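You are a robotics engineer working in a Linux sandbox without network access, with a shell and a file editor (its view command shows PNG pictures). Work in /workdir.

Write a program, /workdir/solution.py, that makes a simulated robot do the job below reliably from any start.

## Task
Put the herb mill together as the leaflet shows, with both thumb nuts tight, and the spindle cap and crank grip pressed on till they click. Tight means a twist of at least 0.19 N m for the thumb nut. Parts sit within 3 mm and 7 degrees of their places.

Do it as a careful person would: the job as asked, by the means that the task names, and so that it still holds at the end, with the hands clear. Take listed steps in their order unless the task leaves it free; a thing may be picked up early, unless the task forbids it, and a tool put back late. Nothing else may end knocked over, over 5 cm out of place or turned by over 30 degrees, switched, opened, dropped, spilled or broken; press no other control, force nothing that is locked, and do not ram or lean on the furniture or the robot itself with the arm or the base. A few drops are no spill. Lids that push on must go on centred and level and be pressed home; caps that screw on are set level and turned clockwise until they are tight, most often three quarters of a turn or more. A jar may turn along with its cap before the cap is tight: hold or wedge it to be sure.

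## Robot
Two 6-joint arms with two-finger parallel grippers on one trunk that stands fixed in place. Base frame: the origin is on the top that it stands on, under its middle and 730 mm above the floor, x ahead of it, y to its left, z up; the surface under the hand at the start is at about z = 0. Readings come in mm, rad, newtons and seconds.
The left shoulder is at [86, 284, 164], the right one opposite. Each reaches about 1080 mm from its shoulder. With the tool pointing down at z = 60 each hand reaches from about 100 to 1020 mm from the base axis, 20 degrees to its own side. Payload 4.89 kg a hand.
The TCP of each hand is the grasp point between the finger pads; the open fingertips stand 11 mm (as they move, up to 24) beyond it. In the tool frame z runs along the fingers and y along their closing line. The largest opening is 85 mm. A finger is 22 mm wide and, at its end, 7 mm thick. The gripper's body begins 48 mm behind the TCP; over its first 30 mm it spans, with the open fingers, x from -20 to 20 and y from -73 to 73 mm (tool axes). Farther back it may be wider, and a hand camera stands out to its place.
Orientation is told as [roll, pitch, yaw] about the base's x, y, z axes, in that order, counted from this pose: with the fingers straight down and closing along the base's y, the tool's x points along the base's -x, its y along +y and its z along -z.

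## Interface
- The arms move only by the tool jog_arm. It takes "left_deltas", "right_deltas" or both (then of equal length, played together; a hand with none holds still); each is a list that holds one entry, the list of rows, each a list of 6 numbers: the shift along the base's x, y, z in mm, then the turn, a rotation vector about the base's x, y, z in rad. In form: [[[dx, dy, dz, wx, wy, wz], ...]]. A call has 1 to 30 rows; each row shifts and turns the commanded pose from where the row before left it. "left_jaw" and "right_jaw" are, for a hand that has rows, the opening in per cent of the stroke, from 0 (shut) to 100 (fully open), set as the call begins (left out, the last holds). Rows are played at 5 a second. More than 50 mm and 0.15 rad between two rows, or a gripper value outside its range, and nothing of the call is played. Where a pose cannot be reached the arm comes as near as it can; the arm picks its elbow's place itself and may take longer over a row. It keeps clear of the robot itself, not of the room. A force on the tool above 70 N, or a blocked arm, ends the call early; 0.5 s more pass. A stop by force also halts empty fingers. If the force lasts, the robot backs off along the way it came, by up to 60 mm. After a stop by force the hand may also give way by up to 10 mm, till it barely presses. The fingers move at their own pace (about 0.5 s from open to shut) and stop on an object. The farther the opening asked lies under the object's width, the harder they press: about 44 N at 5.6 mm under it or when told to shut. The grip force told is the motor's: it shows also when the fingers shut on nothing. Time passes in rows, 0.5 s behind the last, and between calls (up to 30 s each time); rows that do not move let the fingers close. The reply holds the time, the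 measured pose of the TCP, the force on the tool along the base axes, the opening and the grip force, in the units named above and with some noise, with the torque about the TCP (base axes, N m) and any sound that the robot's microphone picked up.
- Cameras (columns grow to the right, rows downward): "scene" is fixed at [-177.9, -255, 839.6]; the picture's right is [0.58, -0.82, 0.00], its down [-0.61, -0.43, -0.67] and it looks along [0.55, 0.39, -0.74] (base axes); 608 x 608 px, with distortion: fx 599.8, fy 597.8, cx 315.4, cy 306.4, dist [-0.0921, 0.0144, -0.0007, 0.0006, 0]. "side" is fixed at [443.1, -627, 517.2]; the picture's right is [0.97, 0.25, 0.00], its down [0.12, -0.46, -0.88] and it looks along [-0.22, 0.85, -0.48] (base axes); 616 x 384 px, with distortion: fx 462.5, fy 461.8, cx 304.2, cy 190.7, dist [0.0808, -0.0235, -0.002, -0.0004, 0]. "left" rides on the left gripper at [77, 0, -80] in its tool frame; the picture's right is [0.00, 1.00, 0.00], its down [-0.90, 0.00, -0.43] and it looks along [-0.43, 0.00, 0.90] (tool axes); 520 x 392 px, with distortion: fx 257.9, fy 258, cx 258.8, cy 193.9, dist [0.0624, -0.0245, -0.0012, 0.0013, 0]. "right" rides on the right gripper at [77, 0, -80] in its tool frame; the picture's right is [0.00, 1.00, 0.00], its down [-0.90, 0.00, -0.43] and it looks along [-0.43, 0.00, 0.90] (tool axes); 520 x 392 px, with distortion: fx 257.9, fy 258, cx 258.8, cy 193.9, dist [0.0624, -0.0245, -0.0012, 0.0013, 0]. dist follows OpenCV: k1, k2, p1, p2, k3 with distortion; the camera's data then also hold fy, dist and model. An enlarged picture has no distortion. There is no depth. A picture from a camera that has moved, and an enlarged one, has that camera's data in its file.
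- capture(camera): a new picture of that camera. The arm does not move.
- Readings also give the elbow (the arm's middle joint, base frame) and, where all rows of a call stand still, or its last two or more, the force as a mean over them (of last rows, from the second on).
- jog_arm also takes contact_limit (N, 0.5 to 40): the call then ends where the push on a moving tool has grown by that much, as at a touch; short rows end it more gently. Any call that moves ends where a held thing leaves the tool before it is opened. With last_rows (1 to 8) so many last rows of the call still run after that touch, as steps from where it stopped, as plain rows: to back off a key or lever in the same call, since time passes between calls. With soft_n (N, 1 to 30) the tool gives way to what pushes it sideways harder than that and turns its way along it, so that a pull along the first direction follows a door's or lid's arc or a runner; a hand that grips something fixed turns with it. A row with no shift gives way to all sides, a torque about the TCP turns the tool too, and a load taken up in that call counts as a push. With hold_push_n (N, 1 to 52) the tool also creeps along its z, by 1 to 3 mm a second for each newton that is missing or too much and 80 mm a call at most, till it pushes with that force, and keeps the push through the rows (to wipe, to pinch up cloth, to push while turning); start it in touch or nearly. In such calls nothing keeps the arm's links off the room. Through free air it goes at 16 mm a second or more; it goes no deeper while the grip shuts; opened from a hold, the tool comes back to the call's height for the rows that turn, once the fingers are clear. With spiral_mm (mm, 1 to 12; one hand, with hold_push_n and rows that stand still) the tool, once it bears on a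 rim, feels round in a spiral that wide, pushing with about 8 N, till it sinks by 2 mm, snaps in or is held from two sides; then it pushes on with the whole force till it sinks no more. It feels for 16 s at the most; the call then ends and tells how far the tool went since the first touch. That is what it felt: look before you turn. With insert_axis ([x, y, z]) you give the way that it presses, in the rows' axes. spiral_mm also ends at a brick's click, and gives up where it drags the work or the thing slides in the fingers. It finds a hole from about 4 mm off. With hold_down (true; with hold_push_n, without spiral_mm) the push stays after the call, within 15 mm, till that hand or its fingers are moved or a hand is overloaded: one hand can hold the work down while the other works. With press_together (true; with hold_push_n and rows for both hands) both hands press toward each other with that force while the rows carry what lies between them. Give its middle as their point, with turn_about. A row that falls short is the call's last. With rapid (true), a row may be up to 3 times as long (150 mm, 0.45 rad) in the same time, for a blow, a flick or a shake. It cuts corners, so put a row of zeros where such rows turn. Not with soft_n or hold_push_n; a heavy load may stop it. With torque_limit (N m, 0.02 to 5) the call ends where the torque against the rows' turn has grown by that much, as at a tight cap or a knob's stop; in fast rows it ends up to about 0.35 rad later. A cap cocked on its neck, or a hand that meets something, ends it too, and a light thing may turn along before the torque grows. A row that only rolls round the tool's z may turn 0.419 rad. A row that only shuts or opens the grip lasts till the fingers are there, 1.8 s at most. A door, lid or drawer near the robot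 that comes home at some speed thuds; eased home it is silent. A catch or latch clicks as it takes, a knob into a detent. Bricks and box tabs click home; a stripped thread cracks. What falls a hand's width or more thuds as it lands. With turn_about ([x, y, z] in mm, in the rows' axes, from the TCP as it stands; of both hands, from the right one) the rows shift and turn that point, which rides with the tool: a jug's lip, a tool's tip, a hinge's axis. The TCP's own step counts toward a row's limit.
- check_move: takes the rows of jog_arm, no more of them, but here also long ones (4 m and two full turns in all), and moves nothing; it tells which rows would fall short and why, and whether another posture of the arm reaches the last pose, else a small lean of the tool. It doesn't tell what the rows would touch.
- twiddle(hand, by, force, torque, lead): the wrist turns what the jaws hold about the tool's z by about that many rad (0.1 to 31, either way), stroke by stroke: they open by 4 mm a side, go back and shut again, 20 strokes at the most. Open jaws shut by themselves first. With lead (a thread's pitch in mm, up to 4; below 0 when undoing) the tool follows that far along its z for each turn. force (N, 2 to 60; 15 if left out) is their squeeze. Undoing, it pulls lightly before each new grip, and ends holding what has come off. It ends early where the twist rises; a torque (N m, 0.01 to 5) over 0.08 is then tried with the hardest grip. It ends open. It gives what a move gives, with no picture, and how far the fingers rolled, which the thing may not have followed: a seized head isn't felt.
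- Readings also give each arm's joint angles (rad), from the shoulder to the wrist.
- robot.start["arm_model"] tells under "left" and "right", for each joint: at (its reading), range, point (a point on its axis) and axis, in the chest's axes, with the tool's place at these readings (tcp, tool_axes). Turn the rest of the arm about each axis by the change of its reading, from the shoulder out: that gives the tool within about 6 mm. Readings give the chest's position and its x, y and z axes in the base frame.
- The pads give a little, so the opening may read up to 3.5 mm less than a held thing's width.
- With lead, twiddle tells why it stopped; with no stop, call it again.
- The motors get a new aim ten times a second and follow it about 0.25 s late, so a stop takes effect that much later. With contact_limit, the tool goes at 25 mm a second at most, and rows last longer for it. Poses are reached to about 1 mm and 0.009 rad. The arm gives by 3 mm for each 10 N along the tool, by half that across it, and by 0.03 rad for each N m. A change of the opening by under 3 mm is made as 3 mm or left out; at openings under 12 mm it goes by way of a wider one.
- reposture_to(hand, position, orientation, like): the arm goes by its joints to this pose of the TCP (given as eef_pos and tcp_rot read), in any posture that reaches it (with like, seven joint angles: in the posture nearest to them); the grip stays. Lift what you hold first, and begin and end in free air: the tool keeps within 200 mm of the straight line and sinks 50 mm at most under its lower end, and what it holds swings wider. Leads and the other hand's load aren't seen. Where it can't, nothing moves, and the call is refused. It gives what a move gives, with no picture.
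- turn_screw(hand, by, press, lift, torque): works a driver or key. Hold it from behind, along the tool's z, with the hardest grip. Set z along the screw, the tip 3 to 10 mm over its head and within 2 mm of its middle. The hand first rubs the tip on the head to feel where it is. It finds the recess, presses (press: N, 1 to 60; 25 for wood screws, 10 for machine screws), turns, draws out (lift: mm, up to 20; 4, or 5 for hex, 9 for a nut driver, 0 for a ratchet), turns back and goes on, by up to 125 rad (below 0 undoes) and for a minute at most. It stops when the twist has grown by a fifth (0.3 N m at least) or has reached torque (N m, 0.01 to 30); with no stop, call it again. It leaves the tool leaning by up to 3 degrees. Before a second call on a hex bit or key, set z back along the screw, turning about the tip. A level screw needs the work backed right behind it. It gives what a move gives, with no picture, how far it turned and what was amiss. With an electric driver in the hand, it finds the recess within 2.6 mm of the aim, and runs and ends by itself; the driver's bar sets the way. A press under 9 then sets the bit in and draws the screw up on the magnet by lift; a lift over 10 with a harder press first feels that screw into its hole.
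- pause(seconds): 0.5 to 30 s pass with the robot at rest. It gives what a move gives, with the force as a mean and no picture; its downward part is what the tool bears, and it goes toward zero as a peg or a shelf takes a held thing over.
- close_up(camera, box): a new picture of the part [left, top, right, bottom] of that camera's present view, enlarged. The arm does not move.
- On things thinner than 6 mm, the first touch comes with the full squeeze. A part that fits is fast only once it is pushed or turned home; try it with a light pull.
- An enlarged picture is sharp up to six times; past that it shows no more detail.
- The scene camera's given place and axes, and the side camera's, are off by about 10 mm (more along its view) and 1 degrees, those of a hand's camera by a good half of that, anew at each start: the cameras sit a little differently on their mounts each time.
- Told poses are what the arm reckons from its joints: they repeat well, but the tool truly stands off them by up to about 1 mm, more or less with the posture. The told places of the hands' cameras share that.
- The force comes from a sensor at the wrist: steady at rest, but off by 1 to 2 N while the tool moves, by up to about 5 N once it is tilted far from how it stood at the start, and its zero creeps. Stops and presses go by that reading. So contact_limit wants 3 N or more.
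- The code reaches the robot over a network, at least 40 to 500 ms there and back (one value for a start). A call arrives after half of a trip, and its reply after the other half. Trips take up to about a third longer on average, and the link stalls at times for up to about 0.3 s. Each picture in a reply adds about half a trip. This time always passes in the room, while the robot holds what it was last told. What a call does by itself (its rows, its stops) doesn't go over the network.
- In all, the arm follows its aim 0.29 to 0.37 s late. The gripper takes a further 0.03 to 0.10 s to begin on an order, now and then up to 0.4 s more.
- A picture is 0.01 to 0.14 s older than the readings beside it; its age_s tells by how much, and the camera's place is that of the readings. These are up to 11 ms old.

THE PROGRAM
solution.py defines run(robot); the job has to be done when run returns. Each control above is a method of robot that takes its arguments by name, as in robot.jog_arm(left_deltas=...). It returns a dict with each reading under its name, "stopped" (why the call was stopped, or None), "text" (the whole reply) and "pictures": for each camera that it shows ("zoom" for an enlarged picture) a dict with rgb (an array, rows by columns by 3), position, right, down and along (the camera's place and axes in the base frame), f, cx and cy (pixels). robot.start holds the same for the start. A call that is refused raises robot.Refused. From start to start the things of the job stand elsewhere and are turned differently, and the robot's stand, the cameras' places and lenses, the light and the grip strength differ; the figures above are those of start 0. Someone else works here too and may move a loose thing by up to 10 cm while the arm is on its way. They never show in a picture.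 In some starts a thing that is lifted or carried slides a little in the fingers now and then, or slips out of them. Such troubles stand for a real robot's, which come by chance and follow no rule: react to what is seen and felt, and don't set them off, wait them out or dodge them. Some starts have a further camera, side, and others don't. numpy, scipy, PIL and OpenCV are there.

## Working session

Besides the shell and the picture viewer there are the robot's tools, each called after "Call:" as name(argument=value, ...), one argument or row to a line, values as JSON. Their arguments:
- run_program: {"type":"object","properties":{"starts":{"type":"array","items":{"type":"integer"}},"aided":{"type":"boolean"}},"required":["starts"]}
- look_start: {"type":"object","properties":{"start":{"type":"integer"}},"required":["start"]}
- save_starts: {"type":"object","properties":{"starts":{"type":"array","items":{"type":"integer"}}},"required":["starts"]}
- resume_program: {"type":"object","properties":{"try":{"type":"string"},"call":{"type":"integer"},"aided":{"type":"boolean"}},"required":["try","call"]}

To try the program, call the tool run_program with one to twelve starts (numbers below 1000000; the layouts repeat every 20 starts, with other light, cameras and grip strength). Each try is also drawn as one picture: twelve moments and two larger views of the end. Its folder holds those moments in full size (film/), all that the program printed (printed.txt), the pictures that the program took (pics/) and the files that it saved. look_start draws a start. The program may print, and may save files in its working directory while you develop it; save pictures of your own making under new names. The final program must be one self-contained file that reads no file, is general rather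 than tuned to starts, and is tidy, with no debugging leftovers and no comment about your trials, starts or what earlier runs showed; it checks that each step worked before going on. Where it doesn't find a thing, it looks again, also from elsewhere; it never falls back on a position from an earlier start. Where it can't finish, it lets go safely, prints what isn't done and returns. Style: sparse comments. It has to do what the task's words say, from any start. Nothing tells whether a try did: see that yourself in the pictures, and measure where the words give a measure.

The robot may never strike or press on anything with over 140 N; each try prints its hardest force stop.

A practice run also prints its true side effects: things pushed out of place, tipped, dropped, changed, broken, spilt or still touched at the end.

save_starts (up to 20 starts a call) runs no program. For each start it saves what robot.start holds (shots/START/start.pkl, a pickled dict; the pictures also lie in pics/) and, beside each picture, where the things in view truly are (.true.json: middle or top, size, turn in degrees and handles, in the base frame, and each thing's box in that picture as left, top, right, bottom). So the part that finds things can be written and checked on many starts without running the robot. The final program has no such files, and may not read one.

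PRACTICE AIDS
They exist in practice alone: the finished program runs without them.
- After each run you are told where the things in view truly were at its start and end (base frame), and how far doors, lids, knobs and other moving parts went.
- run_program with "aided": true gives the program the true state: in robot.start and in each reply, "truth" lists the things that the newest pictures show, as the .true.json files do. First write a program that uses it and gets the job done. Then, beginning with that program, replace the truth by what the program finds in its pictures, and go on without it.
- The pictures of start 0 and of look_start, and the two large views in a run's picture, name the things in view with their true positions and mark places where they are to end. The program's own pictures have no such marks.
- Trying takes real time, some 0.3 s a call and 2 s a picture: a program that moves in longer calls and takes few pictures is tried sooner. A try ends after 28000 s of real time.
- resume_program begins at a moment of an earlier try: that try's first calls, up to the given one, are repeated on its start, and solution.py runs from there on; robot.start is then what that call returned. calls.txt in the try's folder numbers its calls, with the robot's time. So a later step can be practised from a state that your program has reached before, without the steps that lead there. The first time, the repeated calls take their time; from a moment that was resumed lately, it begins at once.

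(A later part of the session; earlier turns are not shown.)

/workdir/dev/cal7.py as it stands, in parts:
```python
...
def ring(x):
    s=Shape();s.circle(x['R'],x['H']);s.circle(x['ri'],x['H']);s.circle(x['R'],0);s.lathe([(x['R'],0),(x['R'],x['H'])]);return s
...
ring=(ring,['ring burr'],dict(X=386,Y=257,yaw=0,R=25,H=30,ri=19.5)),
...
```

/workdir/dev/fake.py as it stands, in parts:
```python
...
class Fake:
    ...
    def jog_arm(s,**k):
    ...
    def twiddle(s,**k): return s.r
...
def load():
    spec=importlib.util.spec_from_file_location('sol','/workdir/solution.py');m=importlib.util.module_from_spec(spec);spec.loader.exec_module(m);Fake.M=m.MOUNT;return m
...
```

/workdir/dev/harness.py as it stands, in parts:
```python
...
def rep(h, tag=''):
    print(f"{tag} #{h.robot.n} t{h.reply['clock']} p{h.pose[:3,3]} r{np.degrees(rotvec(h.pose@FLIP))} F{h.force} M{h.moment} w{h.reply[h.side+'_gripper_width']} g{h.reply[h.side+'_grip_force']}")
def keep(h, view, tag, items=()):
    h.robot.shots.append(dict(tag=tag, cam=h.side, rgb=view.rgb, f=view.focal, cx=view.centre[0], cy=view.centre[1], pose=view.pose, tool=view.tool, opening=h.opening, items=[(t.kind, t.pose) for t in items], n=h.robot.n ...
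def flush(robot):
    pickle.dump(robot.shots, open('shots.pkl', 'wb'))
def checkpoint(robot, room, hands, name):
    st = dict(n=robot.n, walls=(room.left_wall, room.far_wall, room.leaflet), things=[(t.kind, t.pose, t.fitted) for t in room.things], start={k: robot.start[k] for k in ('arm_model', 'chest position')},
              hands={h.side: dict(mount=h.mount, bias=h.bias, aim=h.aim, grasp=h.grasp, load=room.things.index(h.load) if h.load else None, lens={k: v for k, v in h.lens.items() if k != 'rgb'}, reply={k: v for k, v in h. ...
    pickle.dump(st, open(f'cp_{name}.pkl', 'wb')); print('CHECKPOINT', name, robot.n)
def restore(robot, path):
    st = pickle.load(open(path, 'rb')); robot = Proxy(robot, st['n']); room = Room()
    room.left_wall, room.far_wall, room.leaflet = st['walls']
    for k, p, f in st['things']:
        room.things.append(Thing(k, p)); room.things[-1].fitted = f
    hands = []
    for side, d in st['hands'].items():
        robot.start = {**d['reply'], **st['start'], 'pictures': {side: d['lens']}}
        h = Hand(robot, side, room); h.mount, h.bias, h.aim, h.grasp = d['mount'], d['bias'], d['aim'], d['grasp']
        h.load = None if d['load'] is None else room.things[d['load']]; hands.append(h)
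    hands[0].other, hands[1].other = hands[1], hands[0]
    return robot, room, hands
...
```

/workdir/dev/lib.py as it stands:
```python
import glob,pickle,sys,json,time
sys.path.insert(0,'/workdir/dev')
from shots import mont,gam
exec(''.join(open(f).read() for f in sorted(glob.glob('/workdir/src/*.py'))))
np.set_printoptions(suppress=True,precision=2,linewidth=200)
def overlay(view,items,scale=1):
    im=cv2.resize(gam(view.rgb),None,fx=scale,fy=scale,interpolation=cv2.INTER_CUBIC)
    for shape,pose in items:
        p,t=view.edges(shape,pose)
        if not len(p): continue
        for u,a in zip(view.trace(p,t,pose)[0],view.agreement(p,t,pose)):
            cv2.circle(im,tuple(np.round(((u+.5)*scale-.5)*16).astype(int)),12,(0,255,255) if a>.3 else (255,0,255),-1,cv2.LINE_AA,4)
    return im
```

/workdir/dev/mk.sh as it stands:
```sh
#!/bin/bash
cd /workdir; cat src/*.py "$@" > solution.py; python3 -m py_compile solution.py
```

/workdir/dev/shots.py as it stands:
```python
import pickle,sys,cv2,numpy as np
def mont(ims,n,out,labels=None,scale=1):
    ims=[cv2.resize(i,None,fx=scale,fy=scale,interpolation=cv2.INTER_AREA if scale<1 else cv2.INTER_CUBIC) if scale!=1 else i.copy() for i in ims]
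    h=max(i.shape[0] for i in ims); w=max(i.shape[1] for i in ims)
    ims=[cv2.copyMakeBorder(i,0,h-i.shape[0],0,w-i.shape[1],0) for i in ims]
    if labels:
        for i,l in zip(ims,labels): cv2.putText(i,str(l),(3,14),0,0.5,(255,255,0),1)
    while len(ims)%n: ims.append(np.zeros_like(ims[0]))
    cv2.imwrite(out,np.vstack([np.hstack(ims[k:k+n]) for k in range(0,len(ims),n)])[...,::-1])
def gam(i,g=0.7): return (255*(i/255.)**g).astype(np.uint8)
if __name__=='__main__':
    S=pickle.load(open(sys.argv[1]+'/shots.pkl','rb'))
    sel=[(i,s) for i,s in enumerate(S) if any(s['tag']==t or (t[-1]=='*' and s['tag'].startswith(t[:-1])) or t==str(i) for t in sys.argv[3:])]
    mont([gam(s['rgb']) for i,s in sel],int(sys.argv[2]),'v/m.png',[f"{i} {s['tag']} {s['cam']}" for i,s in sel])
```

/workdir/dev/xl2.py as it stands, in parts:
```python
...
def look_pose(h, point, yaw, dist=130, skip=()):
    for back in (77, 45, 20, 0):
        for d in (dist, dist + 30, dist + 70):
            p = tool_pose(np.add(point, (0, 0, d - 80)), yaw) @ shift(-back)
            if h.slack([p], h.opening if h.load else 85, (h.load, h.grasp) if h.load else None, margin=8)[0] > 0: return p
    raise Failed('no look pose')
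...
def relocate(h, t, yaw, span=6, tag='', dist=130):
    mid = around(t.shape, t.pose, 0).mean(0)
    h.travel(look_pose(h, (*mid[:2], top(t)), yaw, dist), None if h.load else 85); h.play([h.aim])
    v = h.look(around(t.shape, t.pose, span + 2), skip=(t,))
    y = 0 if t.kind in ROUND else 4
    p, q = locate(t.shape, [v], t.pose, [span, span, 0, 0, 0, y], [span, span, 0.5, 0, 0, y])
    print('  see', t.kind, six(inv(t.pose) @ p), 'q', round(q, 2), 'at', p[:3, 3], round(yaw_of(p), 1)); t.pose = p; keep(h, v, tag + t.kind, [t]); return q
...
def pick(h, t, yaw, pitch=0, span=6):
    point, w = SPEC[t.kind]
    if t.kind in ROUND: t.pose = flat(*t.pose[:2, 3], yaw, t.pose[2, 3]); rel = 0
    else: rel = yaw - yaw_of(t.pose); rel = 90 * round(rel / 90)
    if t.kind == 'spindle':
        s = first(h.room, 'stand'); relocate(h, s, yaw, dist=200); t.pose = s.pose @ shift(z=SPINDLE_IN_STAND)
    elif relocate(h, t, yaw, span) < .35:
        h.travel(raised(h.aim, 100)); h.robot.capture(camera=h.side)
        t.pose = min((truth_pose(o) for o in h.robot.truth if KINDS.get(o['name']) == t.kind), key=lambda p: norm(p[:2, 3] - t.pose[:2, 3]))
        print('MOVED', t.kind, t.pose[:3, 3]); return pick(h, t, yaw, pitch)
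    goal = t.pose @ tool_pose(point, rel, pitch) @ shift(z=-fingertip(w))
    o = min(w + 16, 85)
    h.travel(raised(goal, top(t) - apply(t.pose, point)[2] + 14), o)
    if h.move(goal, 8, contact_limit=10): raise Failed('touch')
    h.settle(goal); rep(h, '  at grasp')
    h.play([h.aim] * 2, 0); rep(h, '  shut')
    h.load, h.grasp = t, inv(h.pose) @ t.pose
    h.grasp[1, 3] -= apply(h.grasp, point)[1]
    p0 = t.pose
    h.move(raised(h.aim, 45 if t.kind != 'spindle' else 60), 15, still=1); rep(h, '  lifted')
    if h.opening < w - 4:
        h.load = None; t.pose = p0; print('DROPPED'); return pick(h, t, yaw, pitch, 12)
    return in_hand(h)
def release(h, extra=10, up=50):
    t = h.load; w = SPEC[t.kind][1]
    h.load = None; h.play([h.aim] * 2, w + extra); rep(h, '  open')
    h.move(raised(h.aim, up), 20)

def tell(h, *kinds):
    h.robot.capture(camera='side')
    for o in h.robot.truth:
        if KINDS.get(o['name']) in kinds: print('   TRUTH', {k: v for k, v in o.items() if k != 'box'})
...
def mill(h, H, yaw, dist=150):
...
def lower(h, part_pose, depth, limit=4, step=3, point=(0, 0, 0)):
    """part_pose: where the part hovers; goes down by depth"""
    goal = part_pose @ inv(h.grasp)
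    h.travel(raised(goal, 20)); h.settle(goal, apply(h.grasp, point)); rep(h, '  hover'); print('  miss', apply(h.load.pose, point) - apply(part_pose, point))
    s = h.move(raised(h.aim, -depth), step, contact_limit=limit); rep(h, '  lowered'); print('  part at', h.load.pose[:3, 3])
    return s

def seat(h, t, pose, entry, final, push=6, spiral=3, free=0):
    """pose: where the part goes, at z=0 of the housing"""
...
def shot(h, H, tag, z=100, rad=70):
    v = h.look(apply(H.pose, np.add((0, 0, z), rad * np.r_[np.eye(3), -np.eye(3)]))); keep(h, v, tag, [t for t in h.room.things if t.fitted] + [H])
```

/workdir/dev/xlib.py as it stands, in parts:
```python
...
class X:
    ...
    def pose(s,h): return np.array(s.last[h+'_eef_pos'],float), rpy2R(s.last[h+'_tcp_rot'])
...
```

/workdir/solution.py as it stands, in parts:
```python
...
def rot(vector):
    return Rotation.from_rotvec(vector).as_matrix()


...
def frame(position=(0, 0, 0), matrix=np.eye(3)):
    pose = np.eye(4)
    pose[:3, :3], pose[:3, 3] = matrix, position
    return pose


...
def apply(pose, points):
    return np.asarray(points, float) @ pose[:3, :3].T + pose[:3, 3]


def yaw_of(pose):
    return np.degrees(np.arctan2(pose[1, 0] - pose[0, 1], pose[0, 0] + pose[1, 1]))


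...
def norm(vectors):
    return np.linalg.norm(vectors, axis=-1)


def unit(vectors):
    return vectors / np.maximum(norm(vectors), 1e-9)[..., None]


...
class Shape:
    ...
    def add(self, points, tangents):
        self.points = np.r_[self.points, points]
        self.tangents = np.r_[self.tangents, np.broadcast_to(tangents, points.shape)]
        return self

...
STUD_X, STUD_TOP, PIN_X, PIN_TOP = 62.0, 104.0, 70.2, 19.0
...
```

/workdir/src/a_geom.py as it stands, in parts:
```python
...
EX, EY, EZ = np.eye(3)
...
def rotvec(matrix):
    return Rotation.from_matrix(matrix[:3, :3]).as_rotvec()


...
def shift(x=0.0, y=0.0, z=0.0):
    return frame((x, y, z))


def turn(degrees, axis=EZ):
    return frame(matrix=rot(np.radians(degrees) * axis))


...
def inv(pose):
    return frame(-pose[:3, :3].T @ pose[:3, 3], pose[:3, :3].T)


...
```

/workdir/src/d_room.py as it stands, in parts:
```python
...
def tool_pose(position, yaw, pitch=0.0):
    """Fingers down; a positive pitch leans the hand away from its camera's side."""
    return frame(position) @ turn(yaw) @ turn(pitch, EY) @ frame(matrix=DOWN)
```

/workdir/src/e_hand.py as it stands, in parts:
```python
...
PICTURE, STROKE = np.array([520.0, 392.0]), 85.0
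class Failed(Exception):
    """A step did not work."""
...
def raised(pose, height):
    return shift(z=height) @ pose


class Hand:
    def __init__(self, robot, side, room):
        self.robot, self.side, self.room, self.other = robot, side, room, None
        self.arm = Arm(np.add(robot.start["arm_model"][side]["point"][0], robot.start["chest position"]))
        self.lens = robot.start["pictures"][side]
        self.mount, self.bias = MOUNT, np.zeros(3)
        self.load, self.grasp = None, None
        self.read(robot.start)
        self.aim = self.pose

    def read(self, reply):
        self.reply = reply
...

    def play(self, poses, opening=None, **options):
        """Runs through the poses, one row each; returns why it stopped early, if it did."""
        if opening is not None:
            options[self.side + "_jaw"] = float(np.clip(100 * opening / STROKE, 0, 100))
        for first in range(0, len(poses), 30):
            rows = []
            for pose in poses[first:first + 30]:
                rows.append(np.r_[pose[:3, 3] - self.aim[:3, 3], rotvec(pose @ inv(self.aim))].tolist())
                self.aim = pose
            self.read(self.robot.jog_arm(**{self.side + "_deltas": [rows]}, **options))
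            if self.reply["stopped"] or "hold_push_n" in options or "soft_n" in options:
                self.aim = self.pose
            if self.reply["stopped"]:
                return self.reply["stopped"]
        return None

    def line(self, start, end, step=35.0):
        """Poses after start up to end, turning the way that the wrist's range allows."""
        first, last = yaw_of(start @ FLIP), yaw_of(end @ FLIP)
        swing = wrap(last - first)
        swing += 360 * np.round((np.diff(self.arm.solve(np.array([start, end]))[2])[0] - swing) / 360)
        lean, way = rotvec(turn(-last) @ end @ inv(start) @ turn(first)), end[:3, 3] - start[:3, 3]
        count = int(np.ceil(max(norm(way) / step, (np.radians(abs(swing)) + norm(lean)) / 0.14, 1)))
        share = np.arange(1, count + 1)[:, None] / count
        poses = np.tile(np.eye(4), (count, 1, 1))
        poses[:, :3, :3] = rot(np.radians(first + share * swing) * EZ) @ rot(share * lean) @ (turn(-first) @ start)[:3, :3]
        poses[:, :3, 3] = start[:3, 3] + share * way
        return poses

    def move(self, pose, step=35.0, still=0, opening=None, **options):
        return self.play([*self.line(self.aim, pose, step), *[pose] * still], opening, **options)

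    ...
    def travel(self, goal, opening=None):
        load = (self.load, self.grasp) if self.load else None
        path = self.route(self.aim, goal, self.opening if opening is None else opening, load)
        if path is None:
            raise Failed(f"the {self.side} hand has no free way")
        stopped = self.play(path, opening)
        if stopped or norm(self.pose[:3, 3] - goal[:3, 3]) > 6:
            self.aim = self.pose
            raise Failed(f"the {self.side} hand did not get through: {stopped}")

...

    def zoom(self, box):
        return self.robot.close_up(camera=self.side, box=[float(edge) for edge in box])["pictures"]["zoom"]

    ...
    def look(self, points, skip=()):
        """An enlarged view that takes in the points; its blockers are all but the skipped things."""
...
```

View /workdir/v/m.png

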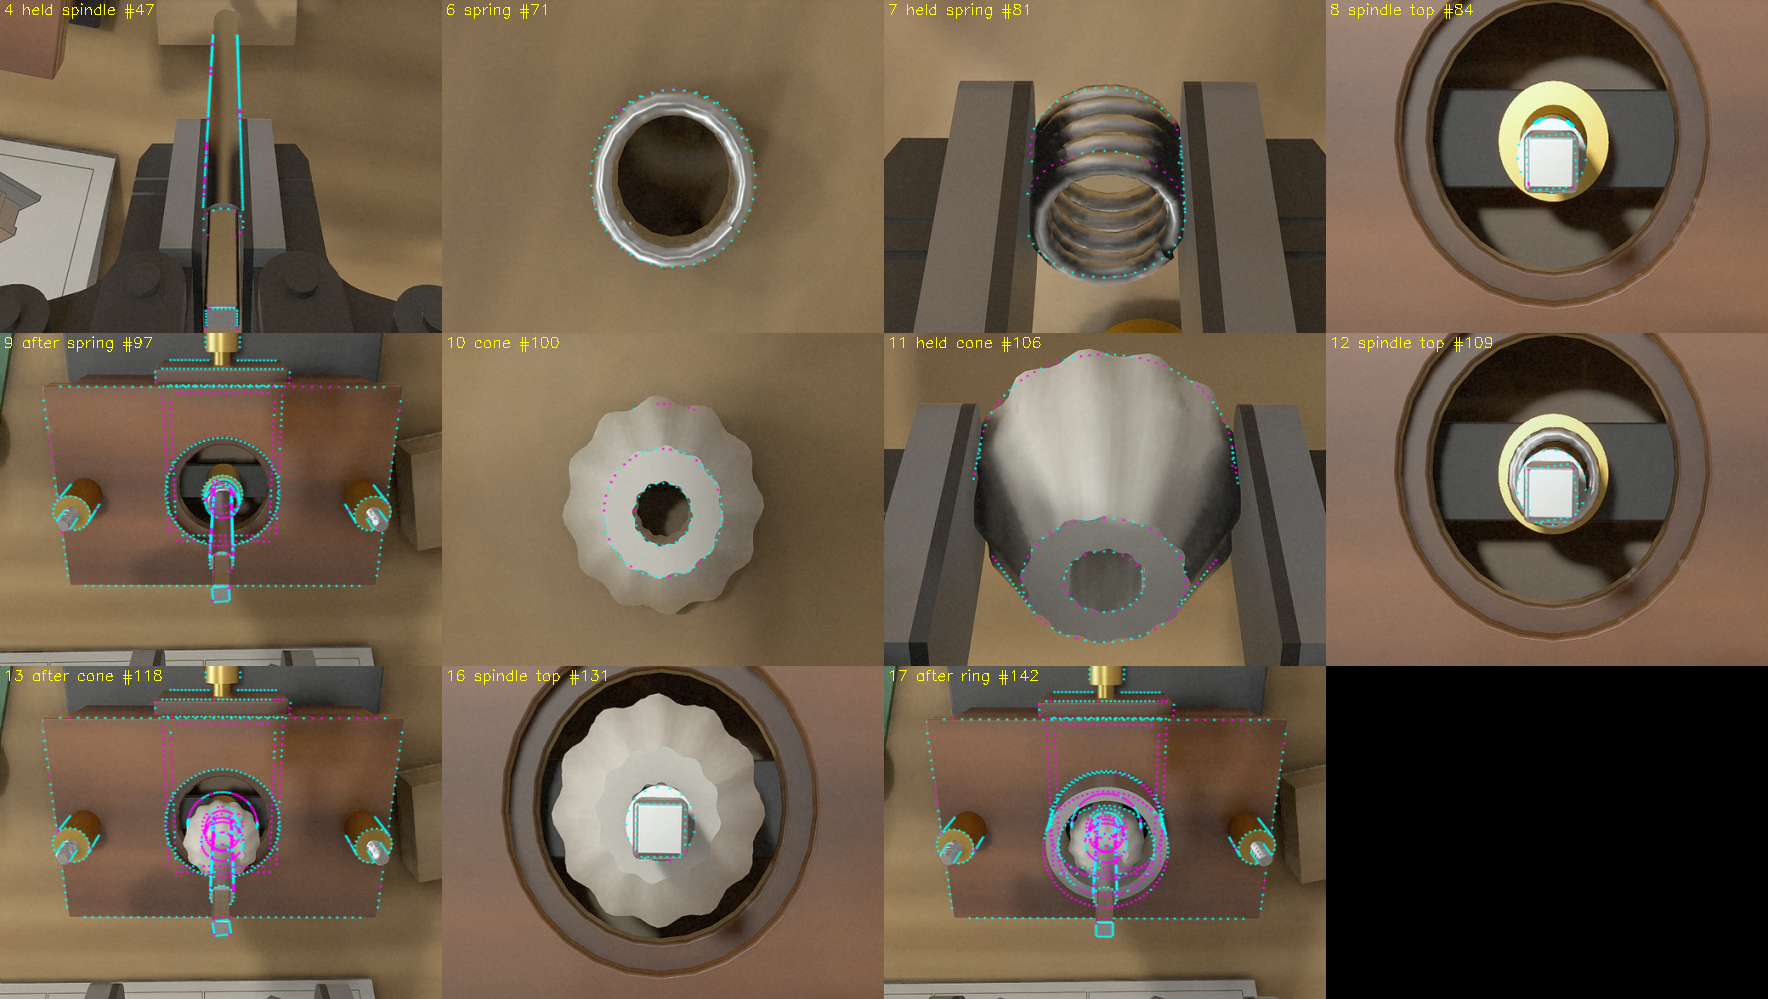

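```bash
cd /workdir
cat > dev/e7.py <<'E'
def run(robot):
    robot, room, (L, R) = restore(robot, '/workdir/runs/008_start36/cp_ring.pkl')
    rng = np.random.default_rng(1); log = []
    def rec(tag):
        log.append((tag, L.aim.copy(), L.pose.copy(), np.array(L.reply['left_joint angles'])))
    g = tool_pose((398, 161, 240), 0)
    L.move(g, still=1)
    for k in range(14): L.play([shift(y=.2) @ L.aim]); rec('y')
    for k in range(14): L.play([shift(x=.2) @ L.aim]); rec('x')
    for hop in (1.5, 4, 12, 30):
        for k in range(10):
            t = shift(*rng.uniform(-.6, .6, 2)) @ g
            L.play([raised(t, hop), t, t]); rec(f'hop{hop}')
    for k in range(10):
        t = shift(*rng.uniform(-.6, .6, 2)) @ g
        L.play([t @ turn(2, EX) @ turn(2, EY) @ turn(3), t, t]); rec('twist')
    for k in range(8):
        t = shift(*rng.uniform(-.6, .6, 2)) @ g
        L.play([raised(t, 8)] * 2); rec('pre'); L.play([raised(t, 8 - 2 * i) for i in range(1, 5)], contact_limit=5); rec('guard')
    pickle.dump(log, open('log.pkl', 'wb'))
E
dev/mk.sh dev/harness.py dev/xl2.py dev/e7.py
```

```text
(no output)
```

Call:
resume_program(
  try="runs/008_start36",
  call=142,
)

```text
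start 36: the program ran to its end; ended at 377 s after 95 calls; force stops 0; side effects: none; picture: runs/009_start36/film.png
truly, at the start (base frame, mm): mill housing middle [385.0, 161.0, 52.0], turned -90.0 degrees; catch drawer middle [236.0, 187.0, 19.0], turned -138.0 degrees; spindle middle [410.0, 290.0, 59.0], turned -77.0 degrees; burr spring middle [178.0, 45.0, 6.0], turned -15.0 degrees; cone burr middle [376.0, 381.0, 10.0], turned -162.0 degrees; ring burr middle [304.0, 379.0, 15.0], turned -53.0 degrees; hopper middle [379.0, 11.0, 21.0], turned -18.0 degrees; crank middle [100.0, 61.0, 10.0], turned 118.0 degrees; thumb nut middle [153.0, -22.0, 11.0], turned -44.0 degrees; thumb nut middle [209.0, -25.0, 11.0], turned 112.0 degrees; spindle cap middle [168.0, -133.0, 8.0], turned 12.0 degrees; crank grip middle [395.0, -117.0, 16.0], turned 121.0 degrees; leaflet middle [625.0, 50.0, 133.0], turned -89.0 degrees; spindle stand middle [410.0, 290.0, 15.0], turned -77.0 degrees; cornflower tea packet middle [460.0, -222.0, 10.0], turned -90.0 degrees; marigold tea packet middle [360.0, -222.0, 10.0], turned -90.0 degrees
truly, at the end (base frame, mm): mill housing middle [385.0, 161.0, 52.0], turned -90.0 degrees; catch drawer middle [380.0, 160.0, 29.0], turned -90.0 degrees; spindle middle [398.0, 161.0, 103.0], turned -92.0 degrees; burr spring middle [398.0, 161.0, 72.0], turned 77.0 degrees; cone burr middle [398.0, 161.0, 88.0], turned -158.0 degrees; ring burr middle [398.0, 161.0, 75.0], turned -57.0 degrees; hopper middle [379.0, 11.0, 21.0], turned -18.0 degrees; crank middle [100.0, 61.0, 10.0], turned 118.0 degrees; thumb nut middle [153.0, -22.0, 11.0], turned -44.0 degrees; thumb nut middle [209.0, -25.0, 11.0], turned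 112.0 degrees; spindle cap middle [168.0, -133.0, 8.0], turned 12.0 degrees; crank grip middle [395.0, -117.0, 16.0], turned 121.0 degrees; spindle stand middle [410.0, 289.0, 15.0], turned -77.0 degrees; leaflet middle [625.0, 50.0, 133.0], turned -89.0 degrees; cream mailer left back ear middle [411.0, -375.0, 2.0], turned to 0.0 degrees (shut 90.0, open 0.0); cream mailer left outer wall middle [327.0, -367.0, 2.0], turned to -0.0 degrees (shut 90.0, open 0.0)
truly, parts that move: cream mailer left back ear turns from 90 (shut) to 0 (open) degrees: 0 at the start, 0 to 0 on the way, 0 at the end; cream mailer left outer wall turns from 90 (shut) to 0 (open) degrees: -0 at the start, -0 to -0 on the way, -0 at the end; cream mailer back wall turns from 90 (shut) to 0 (open) degrees: -0 at the start, -0 to -0 on the way, -0 at the end; cream mailer left inner wall turns from 90 (shut) to 0 (open) degrees: 0 at the start, 0 to 0 on the way, 0 at the end
```

```bash
cd /workdir; cat > /tmp/a.py <<'E'
import sys;sys.path.insert(0,'/workdir/dev')
from lib import *
L=pickle.load(open('/workdir/runs/009_start36/log.pkl','rb'))
for t,a,p,q in L: print(t,(a[:3,3]-(398,161,240)),'got',(p[:3,3]-(398,161,240)),'err',p[:3,3]-a[:3,3],np.degrees(rotvec(p@inv(a))),np.round(np.degrees(q[[0,1,3,4,5,6]]),1))
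E
python3 /tmp/a.py
```

```text
y [0.  0.2 0. ] got [ 0.3 -0.3 -2.2] err [ 0.3 -0.5 -2.2] [-0.12  0.23  0.63] [ 19.1  -9.9 115.1 105.   89.8  19.7]
y [0.  0.4 0. ] got [ 0.3 -0.3 -2.1] err [ 0.3 -0.7 -2.1] [-0.12  0.23  0.63] [ 19.   -9.9 115.1 105.   89.8  19.7]
y [0.  0.6 0. ] got [ 0.3 -0.3 -2.1] err [ 0.3 -0.9 -2.1] [-0.12  0.23  0.63] [ 19.   -9.9 115.1 105.   89.8  19.7]
y [0.  0.8 0. ] got [ 0.6  0.7 -2.3] err [ 0.6 -0.1 -2.3] [-0.12  0.23  0.63] [ 18.9 -10.  115.1 105.   89.8  19.5]
y [0. 1. 0.] got [ 0.6  0.6 -2.3] err [ 0.6 -0.4 -2.3] [-0.12  0.23  0.63] [ 18.9 -10.  115.1 105.   89.8  19.6]
y [0.  1.2 0. ] got [ 0.   0.9 -2.3] err [ 0.  -0.3 -2.3] [-0.12  0.23  0.63] [ 18.9 -10.1 115.2 105.   89.8  19.5]
y [0.  1.4 0. ] got [ 0.2  0.8 -2.3] err [ 0.2 -0.6 -2.3] [-0.12  0.23  0.63] [ 18.9 -10.1 115.2 105.   89.8  19.6]
y [0.  1.6 0. ] got [ 0.2  0.8 -2.3] err [ 0.2 -0.8 -2.3] [-0.12  0.23  0.63] [ 18.9 -10.1 115.2 105.   89.8  19.6]
y [0.  1.8 0. ] got [ 0.5  1.6 -2.4] err [ 0.5 -0.2 -2.4] [-0.12  0.23  0.63] [ 18.8 -10.1 115.2 104.9  89.8  19.4]
y [0. 2. 0.] got [ 0.5  1.6 -2.4] err [ 0.5 -0.4 -2.4] [-0.12  0.23  0.63] [ 18.8 -10.1 115.2 104.9  89.8  19.4]
y [0.  2.2 0. ] got [ 0.5  1.6 -2.4] err [ 0.5 -0.6 -2.4] [-0.12  0.23  0.63] [ 18.8 -10.1 115.2 104.9  89.8  19.4]
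y [0.  2.4 0. ] got [ 0.5  1.6 -2.4] err [ 0.5 -0.8 -2.4] [-0.12  0.23  0.63] [ 18.8 -10.1 115.2 104.9  89.8  19.4]
y [0.  2.6 0. ] got [ 0.5  1.6 -2.4] err [ 0.5 -1.  -2.4] [-0.12  0.23  0.63] [ 18.8 -10.1 115.2 104.9  89.8  19.4]
y [0.  2.8 0. ] got [ 0.6  2.7 -2.2] err [ 0.6 -0.1 -2.2] [-0.12  0.23  0.63] [ 18.6 -10.1 115.3 104.9  89.8  19.3]
x [0.2 2.8 0. ] got [ 0.6  2.7 -2.1] err [ 0.4 -0.1 -2.1] [-0.12  0.23  0.63] [ 18.6 -10.1 115.3 104.9  89.8  19.3]
x [0.4 2.8 0. ] got [ 0.6  2.7 -2.1] err [ 0.2 -0.1 -2.1] [-0.12  0.23  0.63] [ 18.6 -10.1 115.3 104.9  89.8  19.3]
x [0.6 2.8 0. ] got [ 0.6  2.7 -2.1] err [ 0.  -0.1 -2.1] [-0.12  0.23  0.63] [ 18.6 -10.1 115.3 104.9  89.8  19.3]
x [0.8 2.8 0. ] got [ 0.6  2.7 -2.1] err [-0.2 -0.1 -2.1] [-0.12  0.23  0.63] [ 18.6 -10.1 115.3 104.9  89.8  19.3]
x [1.  2.8 0. ] got [ 0.6  2.7 -2.1] err [-0.4 -0.1 -2.1] [-0.12  0.23  0.63] [ 18.6 -10.1 115.3 104.9  89.8  19.3]
x [1.2 2.8 0. ] got [ 1.4  2.3 -2.3] err [ 0.2 -0.5 -2.3] [-0.12  0.23  0.63] [ 18.6 -10.  115.2 105.   89.8  19.3]
x [1.4 2.8 0. ] got [ 1.2  2.4 -2.3] err [-0.2 -0.4 -2.3] [-0.12  0.23  0.63] [ 18.6 -10.  115.2 105.   89.8  19.3]
x [1.6 2.8 0. ] got [ 1.2  2.4 -2.3] err [-0.4 -0.4 -2.3] [-0.12  0.23  0.63] [ 18.6 -10.  115.2 105.   89.8  19.3]
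x [1.8 2.8 0. ] got [ 1.2  2.4 -2.3] err [-0.6 -0.4 -2.3] [-0.12  0.23  0.63] [ 18.6 -10.  115.2 105.   89.8  19.3]
x [2.  2.8 0. ] got [ 2.2  2.1 -2.5] err [ 0.2 -0.7 -2.5] [-0.12  0.23  0.63] [ 18.6  -9.9 115.1 105.   89.8  19.3]
x [2.2 2.8 0. ] got [ 2.3  2.1 -2.5] err [ 0.1 -0.7 -2.5] [-0.12  0.23  0.63] [ 18.6  -9.9 115.1 105.   89.8  19.3]
x [2.4 2.8 0. ] got [ 2.3  2.1 -2.5] err [-0.1 -0.7 -2.5] [-0.12  0.23  0.63] [ 18.6  -9.9 115.1 105.   89.8  19.3]
x [2.6 2.8 0. ] got [ 2.7  2.8 -2.4] err [ 0.1  0.  -2.4] [-0.12  0.23  0.63] [ 18.5  -9.9 115.1 105.   89.8  19.1]
x [2.8 2.8 0. ] got [ 2.7  2.8 -2.5] err [-0.1  0.  -2.5] [-0.12  0.23  0.63] [ 18.5  -9.9 115.1 105.   89.8  19.1]
hop1.5 [0.01 0.54 0.  ] got [ 0.3  0.2 -2.6] err [ 0.29 -0.34 -2.6 ] [-0.12  0.23  0.63] [ 19.   -9.9 115.2 105.   89.8  19.6]
hop1.5 [-0.43  0.54  0.  ] got [-0.1  0.3 -2.4] err [ 0.33 -0.24 -2.4 ] [-0.12  0.23  0.63] [ 19.  -10.  115.2 105.   89.8  19.6]
hop1.5 [-0.23 -0.09  0.  ] got [-0.2  0.2 -2.4] err [ 0.03  0.29 -2.4 ] [-0.12  0.23  0.63] [ 19.  -10.  115.2 105.   89.8  19.6]
hop1.5 [ 0.39 -0.11  0.  ] got [ 0.6 -0.1 -2.6] err [ 0.21  0.01 -2.6 ] [-0.12  0.23  0.63] [ 19.   -9.9 115.1 105.   89.8  19.7]
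hop1.5 [ 0.06 -0.57  0.  ] got [ 0.3 -0.7 -2. ] err [ 0.24 -0.13 -2.  ] [-0.12  0.23  0.63] [ 19.1  -9.9 115.  104.9  89.8  19.8]
hop1.5 [0.3  0.05 0.  ] got [ 0.6  0.  -2.1] err [ 0.3  -0.05 -2.1 ] [-0.12  0.23  0.63] [ 19.   -9.9 115.1 104.9  89.8  19.6]
hop1.5 [-0.2   0.35  0.  ] got [-0.4  0.6 -1.8] err [-0.2   0.25 -1.8 ] [-0.12  0.23  0.63] [ 19.  -10.1 115.2 104.9  89.8  19.6]
hop1.5 [-0.24 -0.06  0.  ] got [ 0.1 -0.3 -2.4] err [ 0.34 -0.24 -2.4 ] [-0.12  0.23  0.63] [ 19.1  -9.9 115.1 105.   89.8  19.7]
hop1.5 [-0.44 -0.12  0.  ] got [ 0.1 -0.2 -2.8] err [ 0.54 -0.08 -2.8 ] [-0.12  0.23  0.63] [ 19.1  -9.9 115.2 105.1  89.8  19.7]
hop1.5 [-0.36 -0.29  0.  ] got [-0.1 -0.3 -1.7] err [ 0.26 -0.01 -1.7 ] [-0.12  0.23  0.63] [ 19.1 -10.  115.  104.9  89.8  19.7]
hop4 [ 0.3  -0.26  0.  ] got [ 0.8 -0.8 -2.4] err [ 0.5  -0.54 -2.4 ] [-0.12  0.23  0.63] [ 19.1  -9.8 115.  105.   89.8  19.7]
hop4 [-0.02  0.58  0.  ] got [ 0.3  0.7 -2. ] err [ 0.32  0.12 -2.  ] [-0.12  0.23  0.63] [ 18.9 -10.  115.1 104.9  89.8  19.6]
hop4 [0.55 0.27 0.  ] got [ 0.9  0.5 -2.5] err [ 0.35  0.23 -2.5 ] [-0.12  0.23  0.63] [ 18.9  -9.9 115.1 105.   89.8  19.6]
hop4 [ 0.05 -0.27  0.  ] got [ 0.6 -0.5 -2.4] err [ 0.55 -0.23 -2.4 ] [-0.12  0.23  0.63] [ 19.1  -9.9 115.1 105.   89.8  19.7]
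hop4 [-0.41  0.56  0.  ] got [-0.3 -0.1 -1.9] err [ 0.11 -0.66 -1.9 ] [-0.12  0.23  0.63] [ 19.1 -10.  115.1 104.9  89.8  19.7]
hop4 [ 0.02 -0.46  0.  ] got [ 0.7 -0.7 -2.5] err [ 0.68 -0.24 -2.5 ] [-0.12  0.23  0.63] [ 19.1  -9.8 115.  105.   89.8  19.7]
hop4 [0.15 0.33 0.  ] got [ 0.6 -0.6 -2.2] err [ 0.45 -0.93 -2.2 ] [-0.12  0.23  0.63] [ 19.1  -9.9 115.  105.   89.8  19.7]
hop4 [0.14 0.5  0.  ] got [ 0.9  0.1 -2.7] err [ 0.76 -0.4  -2.7 ] [-0.12  0.23  0.63] [ 19.   -9.9 115.1 105.1  89.8  19.6]
hop4 [-0.55  0.03  0.  ] got [-0.5 -0.1 -2.1] err [ 0.05 -0.13 -2.1 ] [-0.12  0.23  0.63] [ 19.1 -10.  115.2 104.9  89.8  19.7]
hop4 [-0.05 -0.53  0.  ] got [ 0.4 -0.6 -2. ] err [ 0.45 -0.07 -2.  ] [-0.12  0.23  0.63] [ 19.1  -9.9 115.  105.   89.8  19.7]
hop12 [0.17 0.42 0.  ] got [ 0.1  0.4 -2.5] err [-0.07 -0.02 -2.5 ] [-0.12  0.23  0.63] [ 19.  -10.  115.2 105.   89.8  19.6]
hop12 [ 0.11 -0.29  0.  ] got [-0.1 -0.5 -2.1] err [-0.21 -0.21 -2.1 ] [-0.12  0.23  0.63] [ 19.1  -9.9 115.  104.9  89.8  19.7]
hop12 [0.41 0.01 0.  ] got [ 0.2 -0.7 -2.2] err [-0.21 -0.71 -2.2 ] [-0.12  0.23  0.63] [ 19.1  -9.8 115.  105.   89.8  19.7]
hop12 [0.01 0.3  0.  ] got [-0.2 -0.5 -2.2] err [-0.21 -0.8  -2.2 ] [-0.12  0.23  0.63] [ 19.1  -9.9 115.1 105.   89.8  19.7]
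hop12 [-0.42  0.38  0.  ] got [-0.4 -0.4 -2.2] err [ 0.02 -0.78 -2.2 ] [-0.12  0.23  0.63] [ 19.1 -10.  115.1 104.9  89.8  19.7]
hop12 [0.22 0.34 0.  ] got [ 0.2  0.3 -1.9] err [-0.02 -0.04 -1.9 ] [-0.12  0.23  0.63] [ 19.  -10.  115.1 104.9  89.8  19.6]
hop12 [-0.37  0.36  0.  ] got [-0.5  0.6 -2.3] err [-0.13  0.24 -2.3 ] [-0.12  0.23  0.63] [ 19.  -10.1 115.2 104.9  89.8  19.6]
hop12 [-0.37 -0.5   0.  ] got [-0.2 -1.  -2.7] err [ 0.17 -0.5  -2.7 ] [-0.12  0.23  0.63] [ 19.2  -9.9 115.1 105.   89.8  19.8]
hop12 [0.43 0.43 0.  ] got [ 0.4 -0.1 -2.3] err [-0.03 -0.53 -2.3 ] [-0.12  0.23  0.63] [ 19.   -9.9 115.1 105.   89.8  19.7]
hop12 [ 0.45 -0.03  0.  ] got [ 0.7 -0.2 -2.3] err [ 0.25 -0.17 -2.3 ] [-0.12  0.23  0.63] [ 19.   -9.9 115.1 105.   89.8  19.7]
hop30 [-0.27 -0.59  0.  ] got [-0.1 -0.8 -2.1] err [ 0.17 -0.21 -2.1 ] [-0.12  0.23  0.63] [ 19.1  -9.9 115.1 104.9  89.8  19.8]
hop30 [0.17 0.26 0.  ] got [ 0.3 -0.3 -2.2] err [ 0.13 -0.56 -2.2 ] [-0.12  0.23  0.63] [ 19.   -9.9 115.1 105.   89.8  19.7]
hop30 [ 0.4  -0.26  0.  ] got [ 0.4 -0.4 -2.3] err [-0.   -0.14 -2.3 ] [-0.12  0.23  0.63] [ 19.1  -9.9 115.  104.9  89.8  19.7]
hop30 [-0.34  0.17  0.  ] got [ 0.1  0.  -2.4] err [ 0.44 -0.17 -2.4 ] [-0.12  0.23  0.63] [ 19.1 -10.  115.1 105.   89.8  19.7]
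hop30 [0.37 0.56 0.  ] got [ 0.   0.1 -2.1] err [-0.37 -0.46 -2.1 ] [-0.12  0.23  0.63] [ 19.1 -10.  115.1 104.9  89.8  19.7]
hop30 [-0.42 -0.02  0.  ] got [-0.1  0.1 -2.2] err [ 0.32  0.12 -2.2 ] [-0.12  0.23  0.63] [ 19.1 -10.  115.1 104.9  89.8  19.7]
hop30 [ 0.47 -0.09  0.  ] got [ 0.5 -0.5 -2.3] err [ 0.03 -0.41 -2.3 ] [-0.12  0.23  0.63] [ 19.1  -9.9 115.  105.   89.8  19.7]
hop30 [ 0.11 -0.57  0.  ] got [-0.6 -1.2 -2.1] err [-0.71 -0.63 -2.1 ] [-0.12  0.23  0.69] [ 19.2  -9.9 115.1 104.9  89.8  19.8]
hop30 [0.21 0.5  0.  ] got [ 0.  -0.2 -2.3] err [-0.21 -0.7  -2.3 ] [-0.12  0.23  0.63] [ 19.  -10.  115.1 105.   89.8  19.7]
hop30 [0.39 0.46 0.  ] got [ 0.3 -0.3 -2.2] err [-0.09 -0.76 -2.2 ] [-0.12  0.23  0.63] [ 19.   -9.9 115.1 105.   89.8  19.7]
twist [ 0.19 -0.31  0.  ] got [ 0.  -0.9 -2.4] err [-0.19 -0.59 -2.4 ] [-0.   0.4  0.8] [ 19.2  -9.7 114.9 104.7  89.9  19.9]
twist [ 0.32 -0.35  0.  ] got [ 0.  -0.9 -2.4] err [-0.32 -0.55 -2.4 ] [-0.    0.17  0.69] [ 19.2  -9.8 115.  105.   89.9  19.9]
twist [ 0.4  -0.52  0.  ] got [ 0.  -1.  -2.5] err [-0.4  -0.48 -2.5 ] [0.11 0.4  0.8 ] [ 19.2  -9.7 114.9 104.7  89.9  20. ]
twist [ 0.39 -0.4   0.  ] got [ 0.  -1.  -2.5] err [-0.39 -0.6  -2.5 ] [0.11 0.29 0.8 ] [ 19.2  -9.8 115.  104.9  90.   20. ]
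twist [-0.15 -0.22  0.  ] got [ 0.  -1.  -2.7] err [ 0.15 -0.78 -2.7 ] [0.4  0.23 0.69] [ 19.4  -9.7 114.9 104.9  90.3  20.1]
twist [ 0.23 -0.39  0.  ] got [ 0.1 -1.1 -2.7] err [-0.13 -0.71 -2.7 ] [0.11 0.   0.57] [ 19.3  -9.9 115.2 105.3  90.1  19.9]
twist [-0.12 -0.59  0.  ] got [-0.1 -1.1 -2. ] err [ 0.02 -0.51 -2.  ] [0.17 0.17 0.69] [ 19.3  -9.8 114.9 104.8  90.1  20. ]
twist [-0.29 -0.09  0.  ] got [-0.5 -0.9 -2. ] err [-0.21 -0.81 -2.  ] [0.   0.   0.57] [ 19.3 -10.  115.2 105.2  90.   19.9]
twist [-0.47  0.16  0.  ] got [-0.4 -0.3 -2.4] err [ 0.07 -0.46 -2.4 ] [0.11 0.4  0.92] [ 19.1  -9.9 115.  104.8  89.9  20. ]
twist [-0.14  0.27  0.  ] got [-0.4 -0.2 -2.4] err [-0.26 -0.47 -2.4 ] [-0.12  0.23  0.69] [ 19.  -10.  115.2 104.9  89.8  19.7]
pre [ 0.18 -0.08  8.  ] got [ 0.2 -0.3  5.3] err [ 0.02 -0.22 -2.7 ] [-0.12  0.23  0.69] [ 19.1 -10.2 114.2 103.7  89.8  19.7]
guard [ 0.18 -0.08  0.  ] got [-0.2 -0.2 -2.2] err [-0.38 -0.12 -2.2 ] [-0.12  0.29  0.69] [ 19.1 -10.  115.1 104.9  89.8  19.7]
pre [0.44 0.16 8.  ] got [ 0.8 -0.7  5.5] err [ 0.36 -0.86 -2.5 ] [-0.12  0.23  0.69] [ 19.1 -10.1 114.1 103.8  89.8  19.7]
guard [0.44 0.16 0.  ] got [ 0.5 -0.5 -2.8] err [ 0.06 -0.66 -2.8 ] [-0.12  0.29  0.69] [ 19.1  -9.8 115.  105.   89.8  19.7]
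pre [ 0.37 -0.19  8.  ] got [ 0.4 -0.3  5.7] err [ 0.03 -0.11 -2.3 ] [-0.12  0.23  0.69] [ 19.1 -10.2 114.1 103.7  89.8  19.7]
guard [ 0.37 -0.19  0.  ] got [ 0.4 -0.3 -2.6] err [ 0.03 -0.11 -2.6 ] [-0.12  0.29  0.69] [ 19.1  -9.9 115.1 105.   89.8  19.7]
pre [ 0.05 -0.36  8.  ] got [-0.3 -1.   5.9] err [-0.35 -0.64 -2.1 ] [-0.12  0.23  0.69] [ 19.2 -10.2 114.1 103.7  89.8  19.9]
guard [ 0.05 -0.36  0.  ] got [-0.2 -1.  -2.6] err [-0.25 -0.64 -2.6 ] [-0.12  0.29  0.69] [ 19.2  -9.9 115.1 105.   89.8  19.9]
pre [ 0.6  -0.31  8.  ] got [ 0.5 -0.7  5.8] err [-0.1  -0.39 -2.2 ] [-0.12  0.23  0.69] [ 19.1 -10.1 114.  103.7  89.8  19.8]
guard [ 0.6  -0.31  0.  ] got [ 0.2 -0.7 -1.9] err [-0.4  -0.39 -1.9 ] [-0.12  0.29  0.69] [ 19.1  -9.9 115.  104.9  89.8  19.8]
pre [-0.29 -0.51  8.  ] got [ 0.3 -0.8  5.5] err [ 0.59 -0.29 -2.5 ] [-0.12  0.23  0.69] [ 19.1 -10.2 114.1 103.7  89.8  19.8]
guard [-0.29 -0.51  0.  ] got [-0.2 -0.6 -2.8] err [ 0.09 -0.09 -2.8 ] [-0.12  0.29  0.69] [ 19.1  -9.9 115.1 105.   89.8  19.8]
pre [-0.29  0.32  8.  ] got [-0.3 -0.8  5.5] err [-0.01 -1.12 -2.5 ] [-0.12  0.23  0.69] [ 19.1 -10.2 114.1 103.7  89.8  19.8]
guard [-0.29  0.32  0.  ] got [-0.4 -0.5 -2.1] err [-0.11 -0.82 -2.1 ] [-0.12  0.29  0.69] [ 19.1 -10.  115.1 104.9  89.8  19.8]
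pre [ 0.24 -0.45  8.  ] got [ 0.4 -0.8  5.4] err [ 0.16 -0.35 -2.6 ] [-0.12  0.23  0.69] [ 19.1 -10.1 114.1 103.8  89.8  19.8]
guard [ 0.24 -0.45  0.  ] got [ 0.1 -0.7 -2.3] err [-0.14 -0.25 -2.3 ] [-0.12  0.29  0.69] [ 19.1  -9.9 115.1 105.   89.8  19.8]
```

```bash
cd /workdir
python3 - <<'E'
p='/workdir/src/e_hand.py';s=open(p).read()
a=s.index("    def play(");b=s.index("    def line(")
s=s[:a]+'''    def play(self, poses, opening=None, **options):
        """Runs through the poses, one row each; returns why it stopped early, if it did."""
        if opening is not None:
            options[self.side + "_jaw"] = float(np.clip(100 * opening / STROKE, 0, 100))
        for first in range(0, len(poses), 30):
            start, rows = self.aim, []
            for pose in poses[first:first + 30]:
                rows.append(np.r_[pose[:3, 3] - self.aim[:3, 3], rotvec(pose @ inv(self.aim))].tolist())
                self.aim = pose
            self.read(self.robot.jog_arm(**{self.side + "_deltas": [rows]}, **options))
            stopped = self.reply["stopped"]
            if stopped and "row's line" in stopped:
                way = unit(self.aim[:3, 3] - start[:3, 3])
                self.aim = shift(*way * (way @ (self.pose - self.aim)[:3, 3])) @ self.aim
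            elif stopped or "hold_push_n" in options or "soft_n" in options:
                self.aim, self.rests = self.pose, 0
            if stopped:
                return stopped
        return None

    def rest(self):
        """In free air the tool scatters about its commanded pose, so the mean of its stops tells that pose."""
        self.rests += 1
        gain = max(1 / self.rests, 0.15)
        self.aim = frame(self.aim[:3, 3] + gain * (self.pose - self.aim)[:3, 3],
                         rot(gain * rotvec(self.pose @ inv(self.aim))) @ self.aim[:3, :3])

'''+s[b:]
s=s.replace("        self.aim = self.pose\n\n    def read","        self.aim, self.rests = self.pose, 3\n\n    def read")
a=s.index("        stopped = self.play(path, opening)");b=s.index("    def zoom(")
s=s[:a]+'''        stopped = self.play(path + [goal], opening)
        if stopped or norm(self.pose[:3, 3] - goal[:3, 3]) > 8:
            self.aim, self.rests = self.pose, 0
            raise Failed(f"the {self.side} hand did not get through: {stopped}")
        self.rest()

    def settle(self, goal):
        """Comes to a pose in free air as closely as the joints' steps allow."""
        for _ in range(3):
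            self.move(goal, 12.0, still=1)
            self.rest()
            if norm((self.pose - goal)[:2, 3]) < 0.65 and norm(rotvec(self.pose @ inv(goal))) < 0.006:
                break

'''+s[b:]
open(p,'w').write(s)
p='/workdir/dev/xl2.py';s=open(p).read()
s=s.replace("h.settle(goal, apply(h.grasp, point))","h.settle(goal)")
s=s.replace("    s = h.move(raised(h.aim, -depth)","    s = h.move(raised(goal, -depth)")
s=s.replace("h.play([h.aim])\n","\n").replace("; \n","\n")
open(p,'w').write(s)
p='/workdir/dev/harness.py';s=open(p).read()
s=s.replace("h.load = None if d['load']","h.rests = 0; h.load = None if d['load']")
open(p,'w').write(s)
E
cat > dev/e8.py <<'E'
def run(robot):
    robot, room, (L, R) = restore(robot, '/workdir/runs/008_start36/cp_ring.pkl')
    try:
        H = first(room, 'housing'); S = first(room, 'spindle'); yh = yaw_of(H.pose) + 90
        for k, z in (('spring', 66), ('cone', 78), ('ring', 60)): first(room, k).pose = H.pose @ shift(z=z)
        for t in room.things:
            if not t.fitted and t is not H: t.pose[2, 3] = 1.0
        P = first(room, 'hopper'); pick(L, P, -18)
        mill(L, H, yaw_of(H.pose), 200)
        seat(L, P, H.pose, 157 - 30, 90)
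        checkpoint(robot, room, (L, R), 'hopper_low')
        release(L, 12, 0); L.move(raised(L.aim, 110), 20); P.fitted = True; P.pose = H.pose @ shift(z=90)
        tell(L, 'hopper'); shot(L, H, 'after hopper')
        checkpoint(robot, room, (L, R), 'hopper')
        N = first(room, 'nut', 1); pick(L, N, 0)
        stud = H.pose @ shift(STUD_X)
        L.travel(look_pose(L, apply(stud, (0, 0, 104)), yaw_of(H.pose) + 180, 170))
        v = L.look(apply(stud, np.add((0, 0, 104), 12 * np.r_[np.eye(3), -np.eye(3)]))); keep(L, v, 'stud', [H, P])
        lower(L, stud @ turn(180) @ shift(z=STUD_TOP + 3), 16, 4); tell(L, 'nut')
        checkpoint(robot, room, (L, R), 'nut_low')
        for k in range(3):
            r = robot.twiddle(hand='left', by=31, force=15, torque=0.3, lead=1.0); L.read(r); rep(L, 'twiddled'); print(r['stopped']); tell(L, 'nut')
            if 'twist' in r['text']: break
        L.load = None; L.aim = L.pose
        checkpoint(robot, room, (L, R), 'nut1')
    except Failed as e: print('FAILED', e)
    finally: flush(robot)
E
dev/mk.sh dev/harness.py dev/xl2.py dev/e8.py; grep -n "h.travel(look_pose" solution.py
```

```text
808:    h.travel(look_pose(h, (*mid[:2], top(t)), yaw, dist), None if h.load else 85)
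856:    h.travel(look_pose(h, apply(H.pose, (0, 0, 66)), yaw, dist))
```

Call:
resume_program(
  try="runs/008_start36",
  call=142,
  aided=true,
)

```text
start 36: the program ran to its end; ended at 273 s after 10 calls; force stops 0; side effects: hm hopper is still touched; picture: runs/010_start36/film.png
truly, at the start (base frame, mm): mill housing middle [385.0, 161.0, 52.0], turned -90.0 degrees; catch drawer middle [236.0, 187.0, 19.0], turned -138.0 degrees; spindle middle [410.0, 290.0, 59.0], turned -77.0 degrees; burr spring middle [178.0, 45.0, 6.0], turned -15.0 degrees; cone burr middle [376.0, 381.0, 10.0], turned -162.0 degrees; ring burr middle [304.0, 379.0, 15.0], turned -53.0 degrees; hopper middle [379.0, 11.0, 21.0], turned -18.0 degrees; crank middle [100.0, 61.0, 10.0], turned 118.0 degrees; thumb nut middle [153.0, -22.0, 11.0], turned -44.0 degrees; thumb nut middle [209.0, -25.0, 11.0], turned 112.0 degrees; spindle cap middle [168.0, -133.0, 8.0], turned 12.0 degrees; crank grip middle [395.0, -117.0, 16.0], turned 121.0 degrees; leaflet middle [625.0, 50.0, 133.0], turned -89.0 degrees; spindle stand middle [410.0, 290.0, 15.0], turned -77.0 degrees; cornflower tea packet middle [460.0, -222.0, 10.0], turned -90.0 degrees; marigold tea packet middle [360.0, -222.0, 10.0], turned -90.0 degrees
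truly, at the end (base frame, mm): mill housing middle [385.0, 161.0, 52.0], turned -90.0 degrees; catch drawer middle [380.0, 160.0, 29.0], turned -90.0 degrees; spindle middle [398.0, 161.0, 103.0], turned -92.0 degrees; cone burr middle [398.0, 161.0, 88.0], turned -158.0 degrees; ring burr middle [398.0, 161.0, 75.0], turned -57.0 degrees; hopper middle [399.0, 85.0, 191.0], turned -87.0 degrees; crank middle [100.0, 61.0, 10.0], turned 118.0 degrees; thumb nut middle [153.0, -22.0, 11.0], turned -44.0 degrees; thumb nut middle [209.0, -25.0, 11.0], turned 112.0 degrees; spindle cap middle [168.0, -133.0, 8.0], turned 12.0 degrees; crank grip middle [395.0, -117.0, 16.0], turned 121.0 degrees; leaflet middle [625.0, 50.0, 133.0], turned -89.0 degrees; spindle stand middle [410.0, 289.0, 15.0], turned -77.0 degrees; marigold tea packet middle [360.0, -222.0, 10.0], turned -90.0 degrees; cornflower tea packet middle [460.0, -222.0, 10.0], turned -90.0 degrees; cream mailer left back ear middle [411.0, -375.0, 2.0], turned to 0.0 degrees (shut 90.0, open 0.0)
truly, parts that move: cream mailer left back ear turns from 90 (shut) to 0 (open) degrees: 0 at the start, 0 to 0 on the way, 0 at the end; cream mailer left outer wall turns from 90 (shut) to 0 (open) degrees: -0 at the start, -0 to -0 on the way, -0 at the end; cream mailer back wall turns from 90 (shut) to 0 (open) degrees: -0 at the start, -0 to -0 on the way, -0 at the end
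  see hopper [ 0.42 -0.65  0.5   0.    0.   -0.61] q 0.83 at [379.2   10.25   1.5 ] -18.6
  at grasp #147 t264.6 p[379.2   9.8  45.4] r[ -0.15  -0.21 -18.74] F[ 0.6 -0.7  0.3] M[0.11 0.07 0.01] w75.9 g0.0
  shut #148 t266.7 p[379.1   9.8  45.5] r[ -0.15  -0.21 -18.74] F[ 0.5 -0.8  0.2] M[0.14 0.09 0.  ] w59.8 g34.7
  lifted #149 t268.3 p[378.8  10.   90.5] r[ -0.15  -0.21 -18.74] F[ 0.6 -0.7 -1.1] M[0.13 0.07 0.  ] w59.8 g35.5
  in hand hopper [ 0.14  0.01 -0.15 -0.02 -0.15  0.08] q 0.84
  see housing [-1.93 -0.19 -0.08  0.   -0.01 -0.11] q 0.78 at [398.29 162.65   1.31] -89.77
FAILED the left hand has no free way
```

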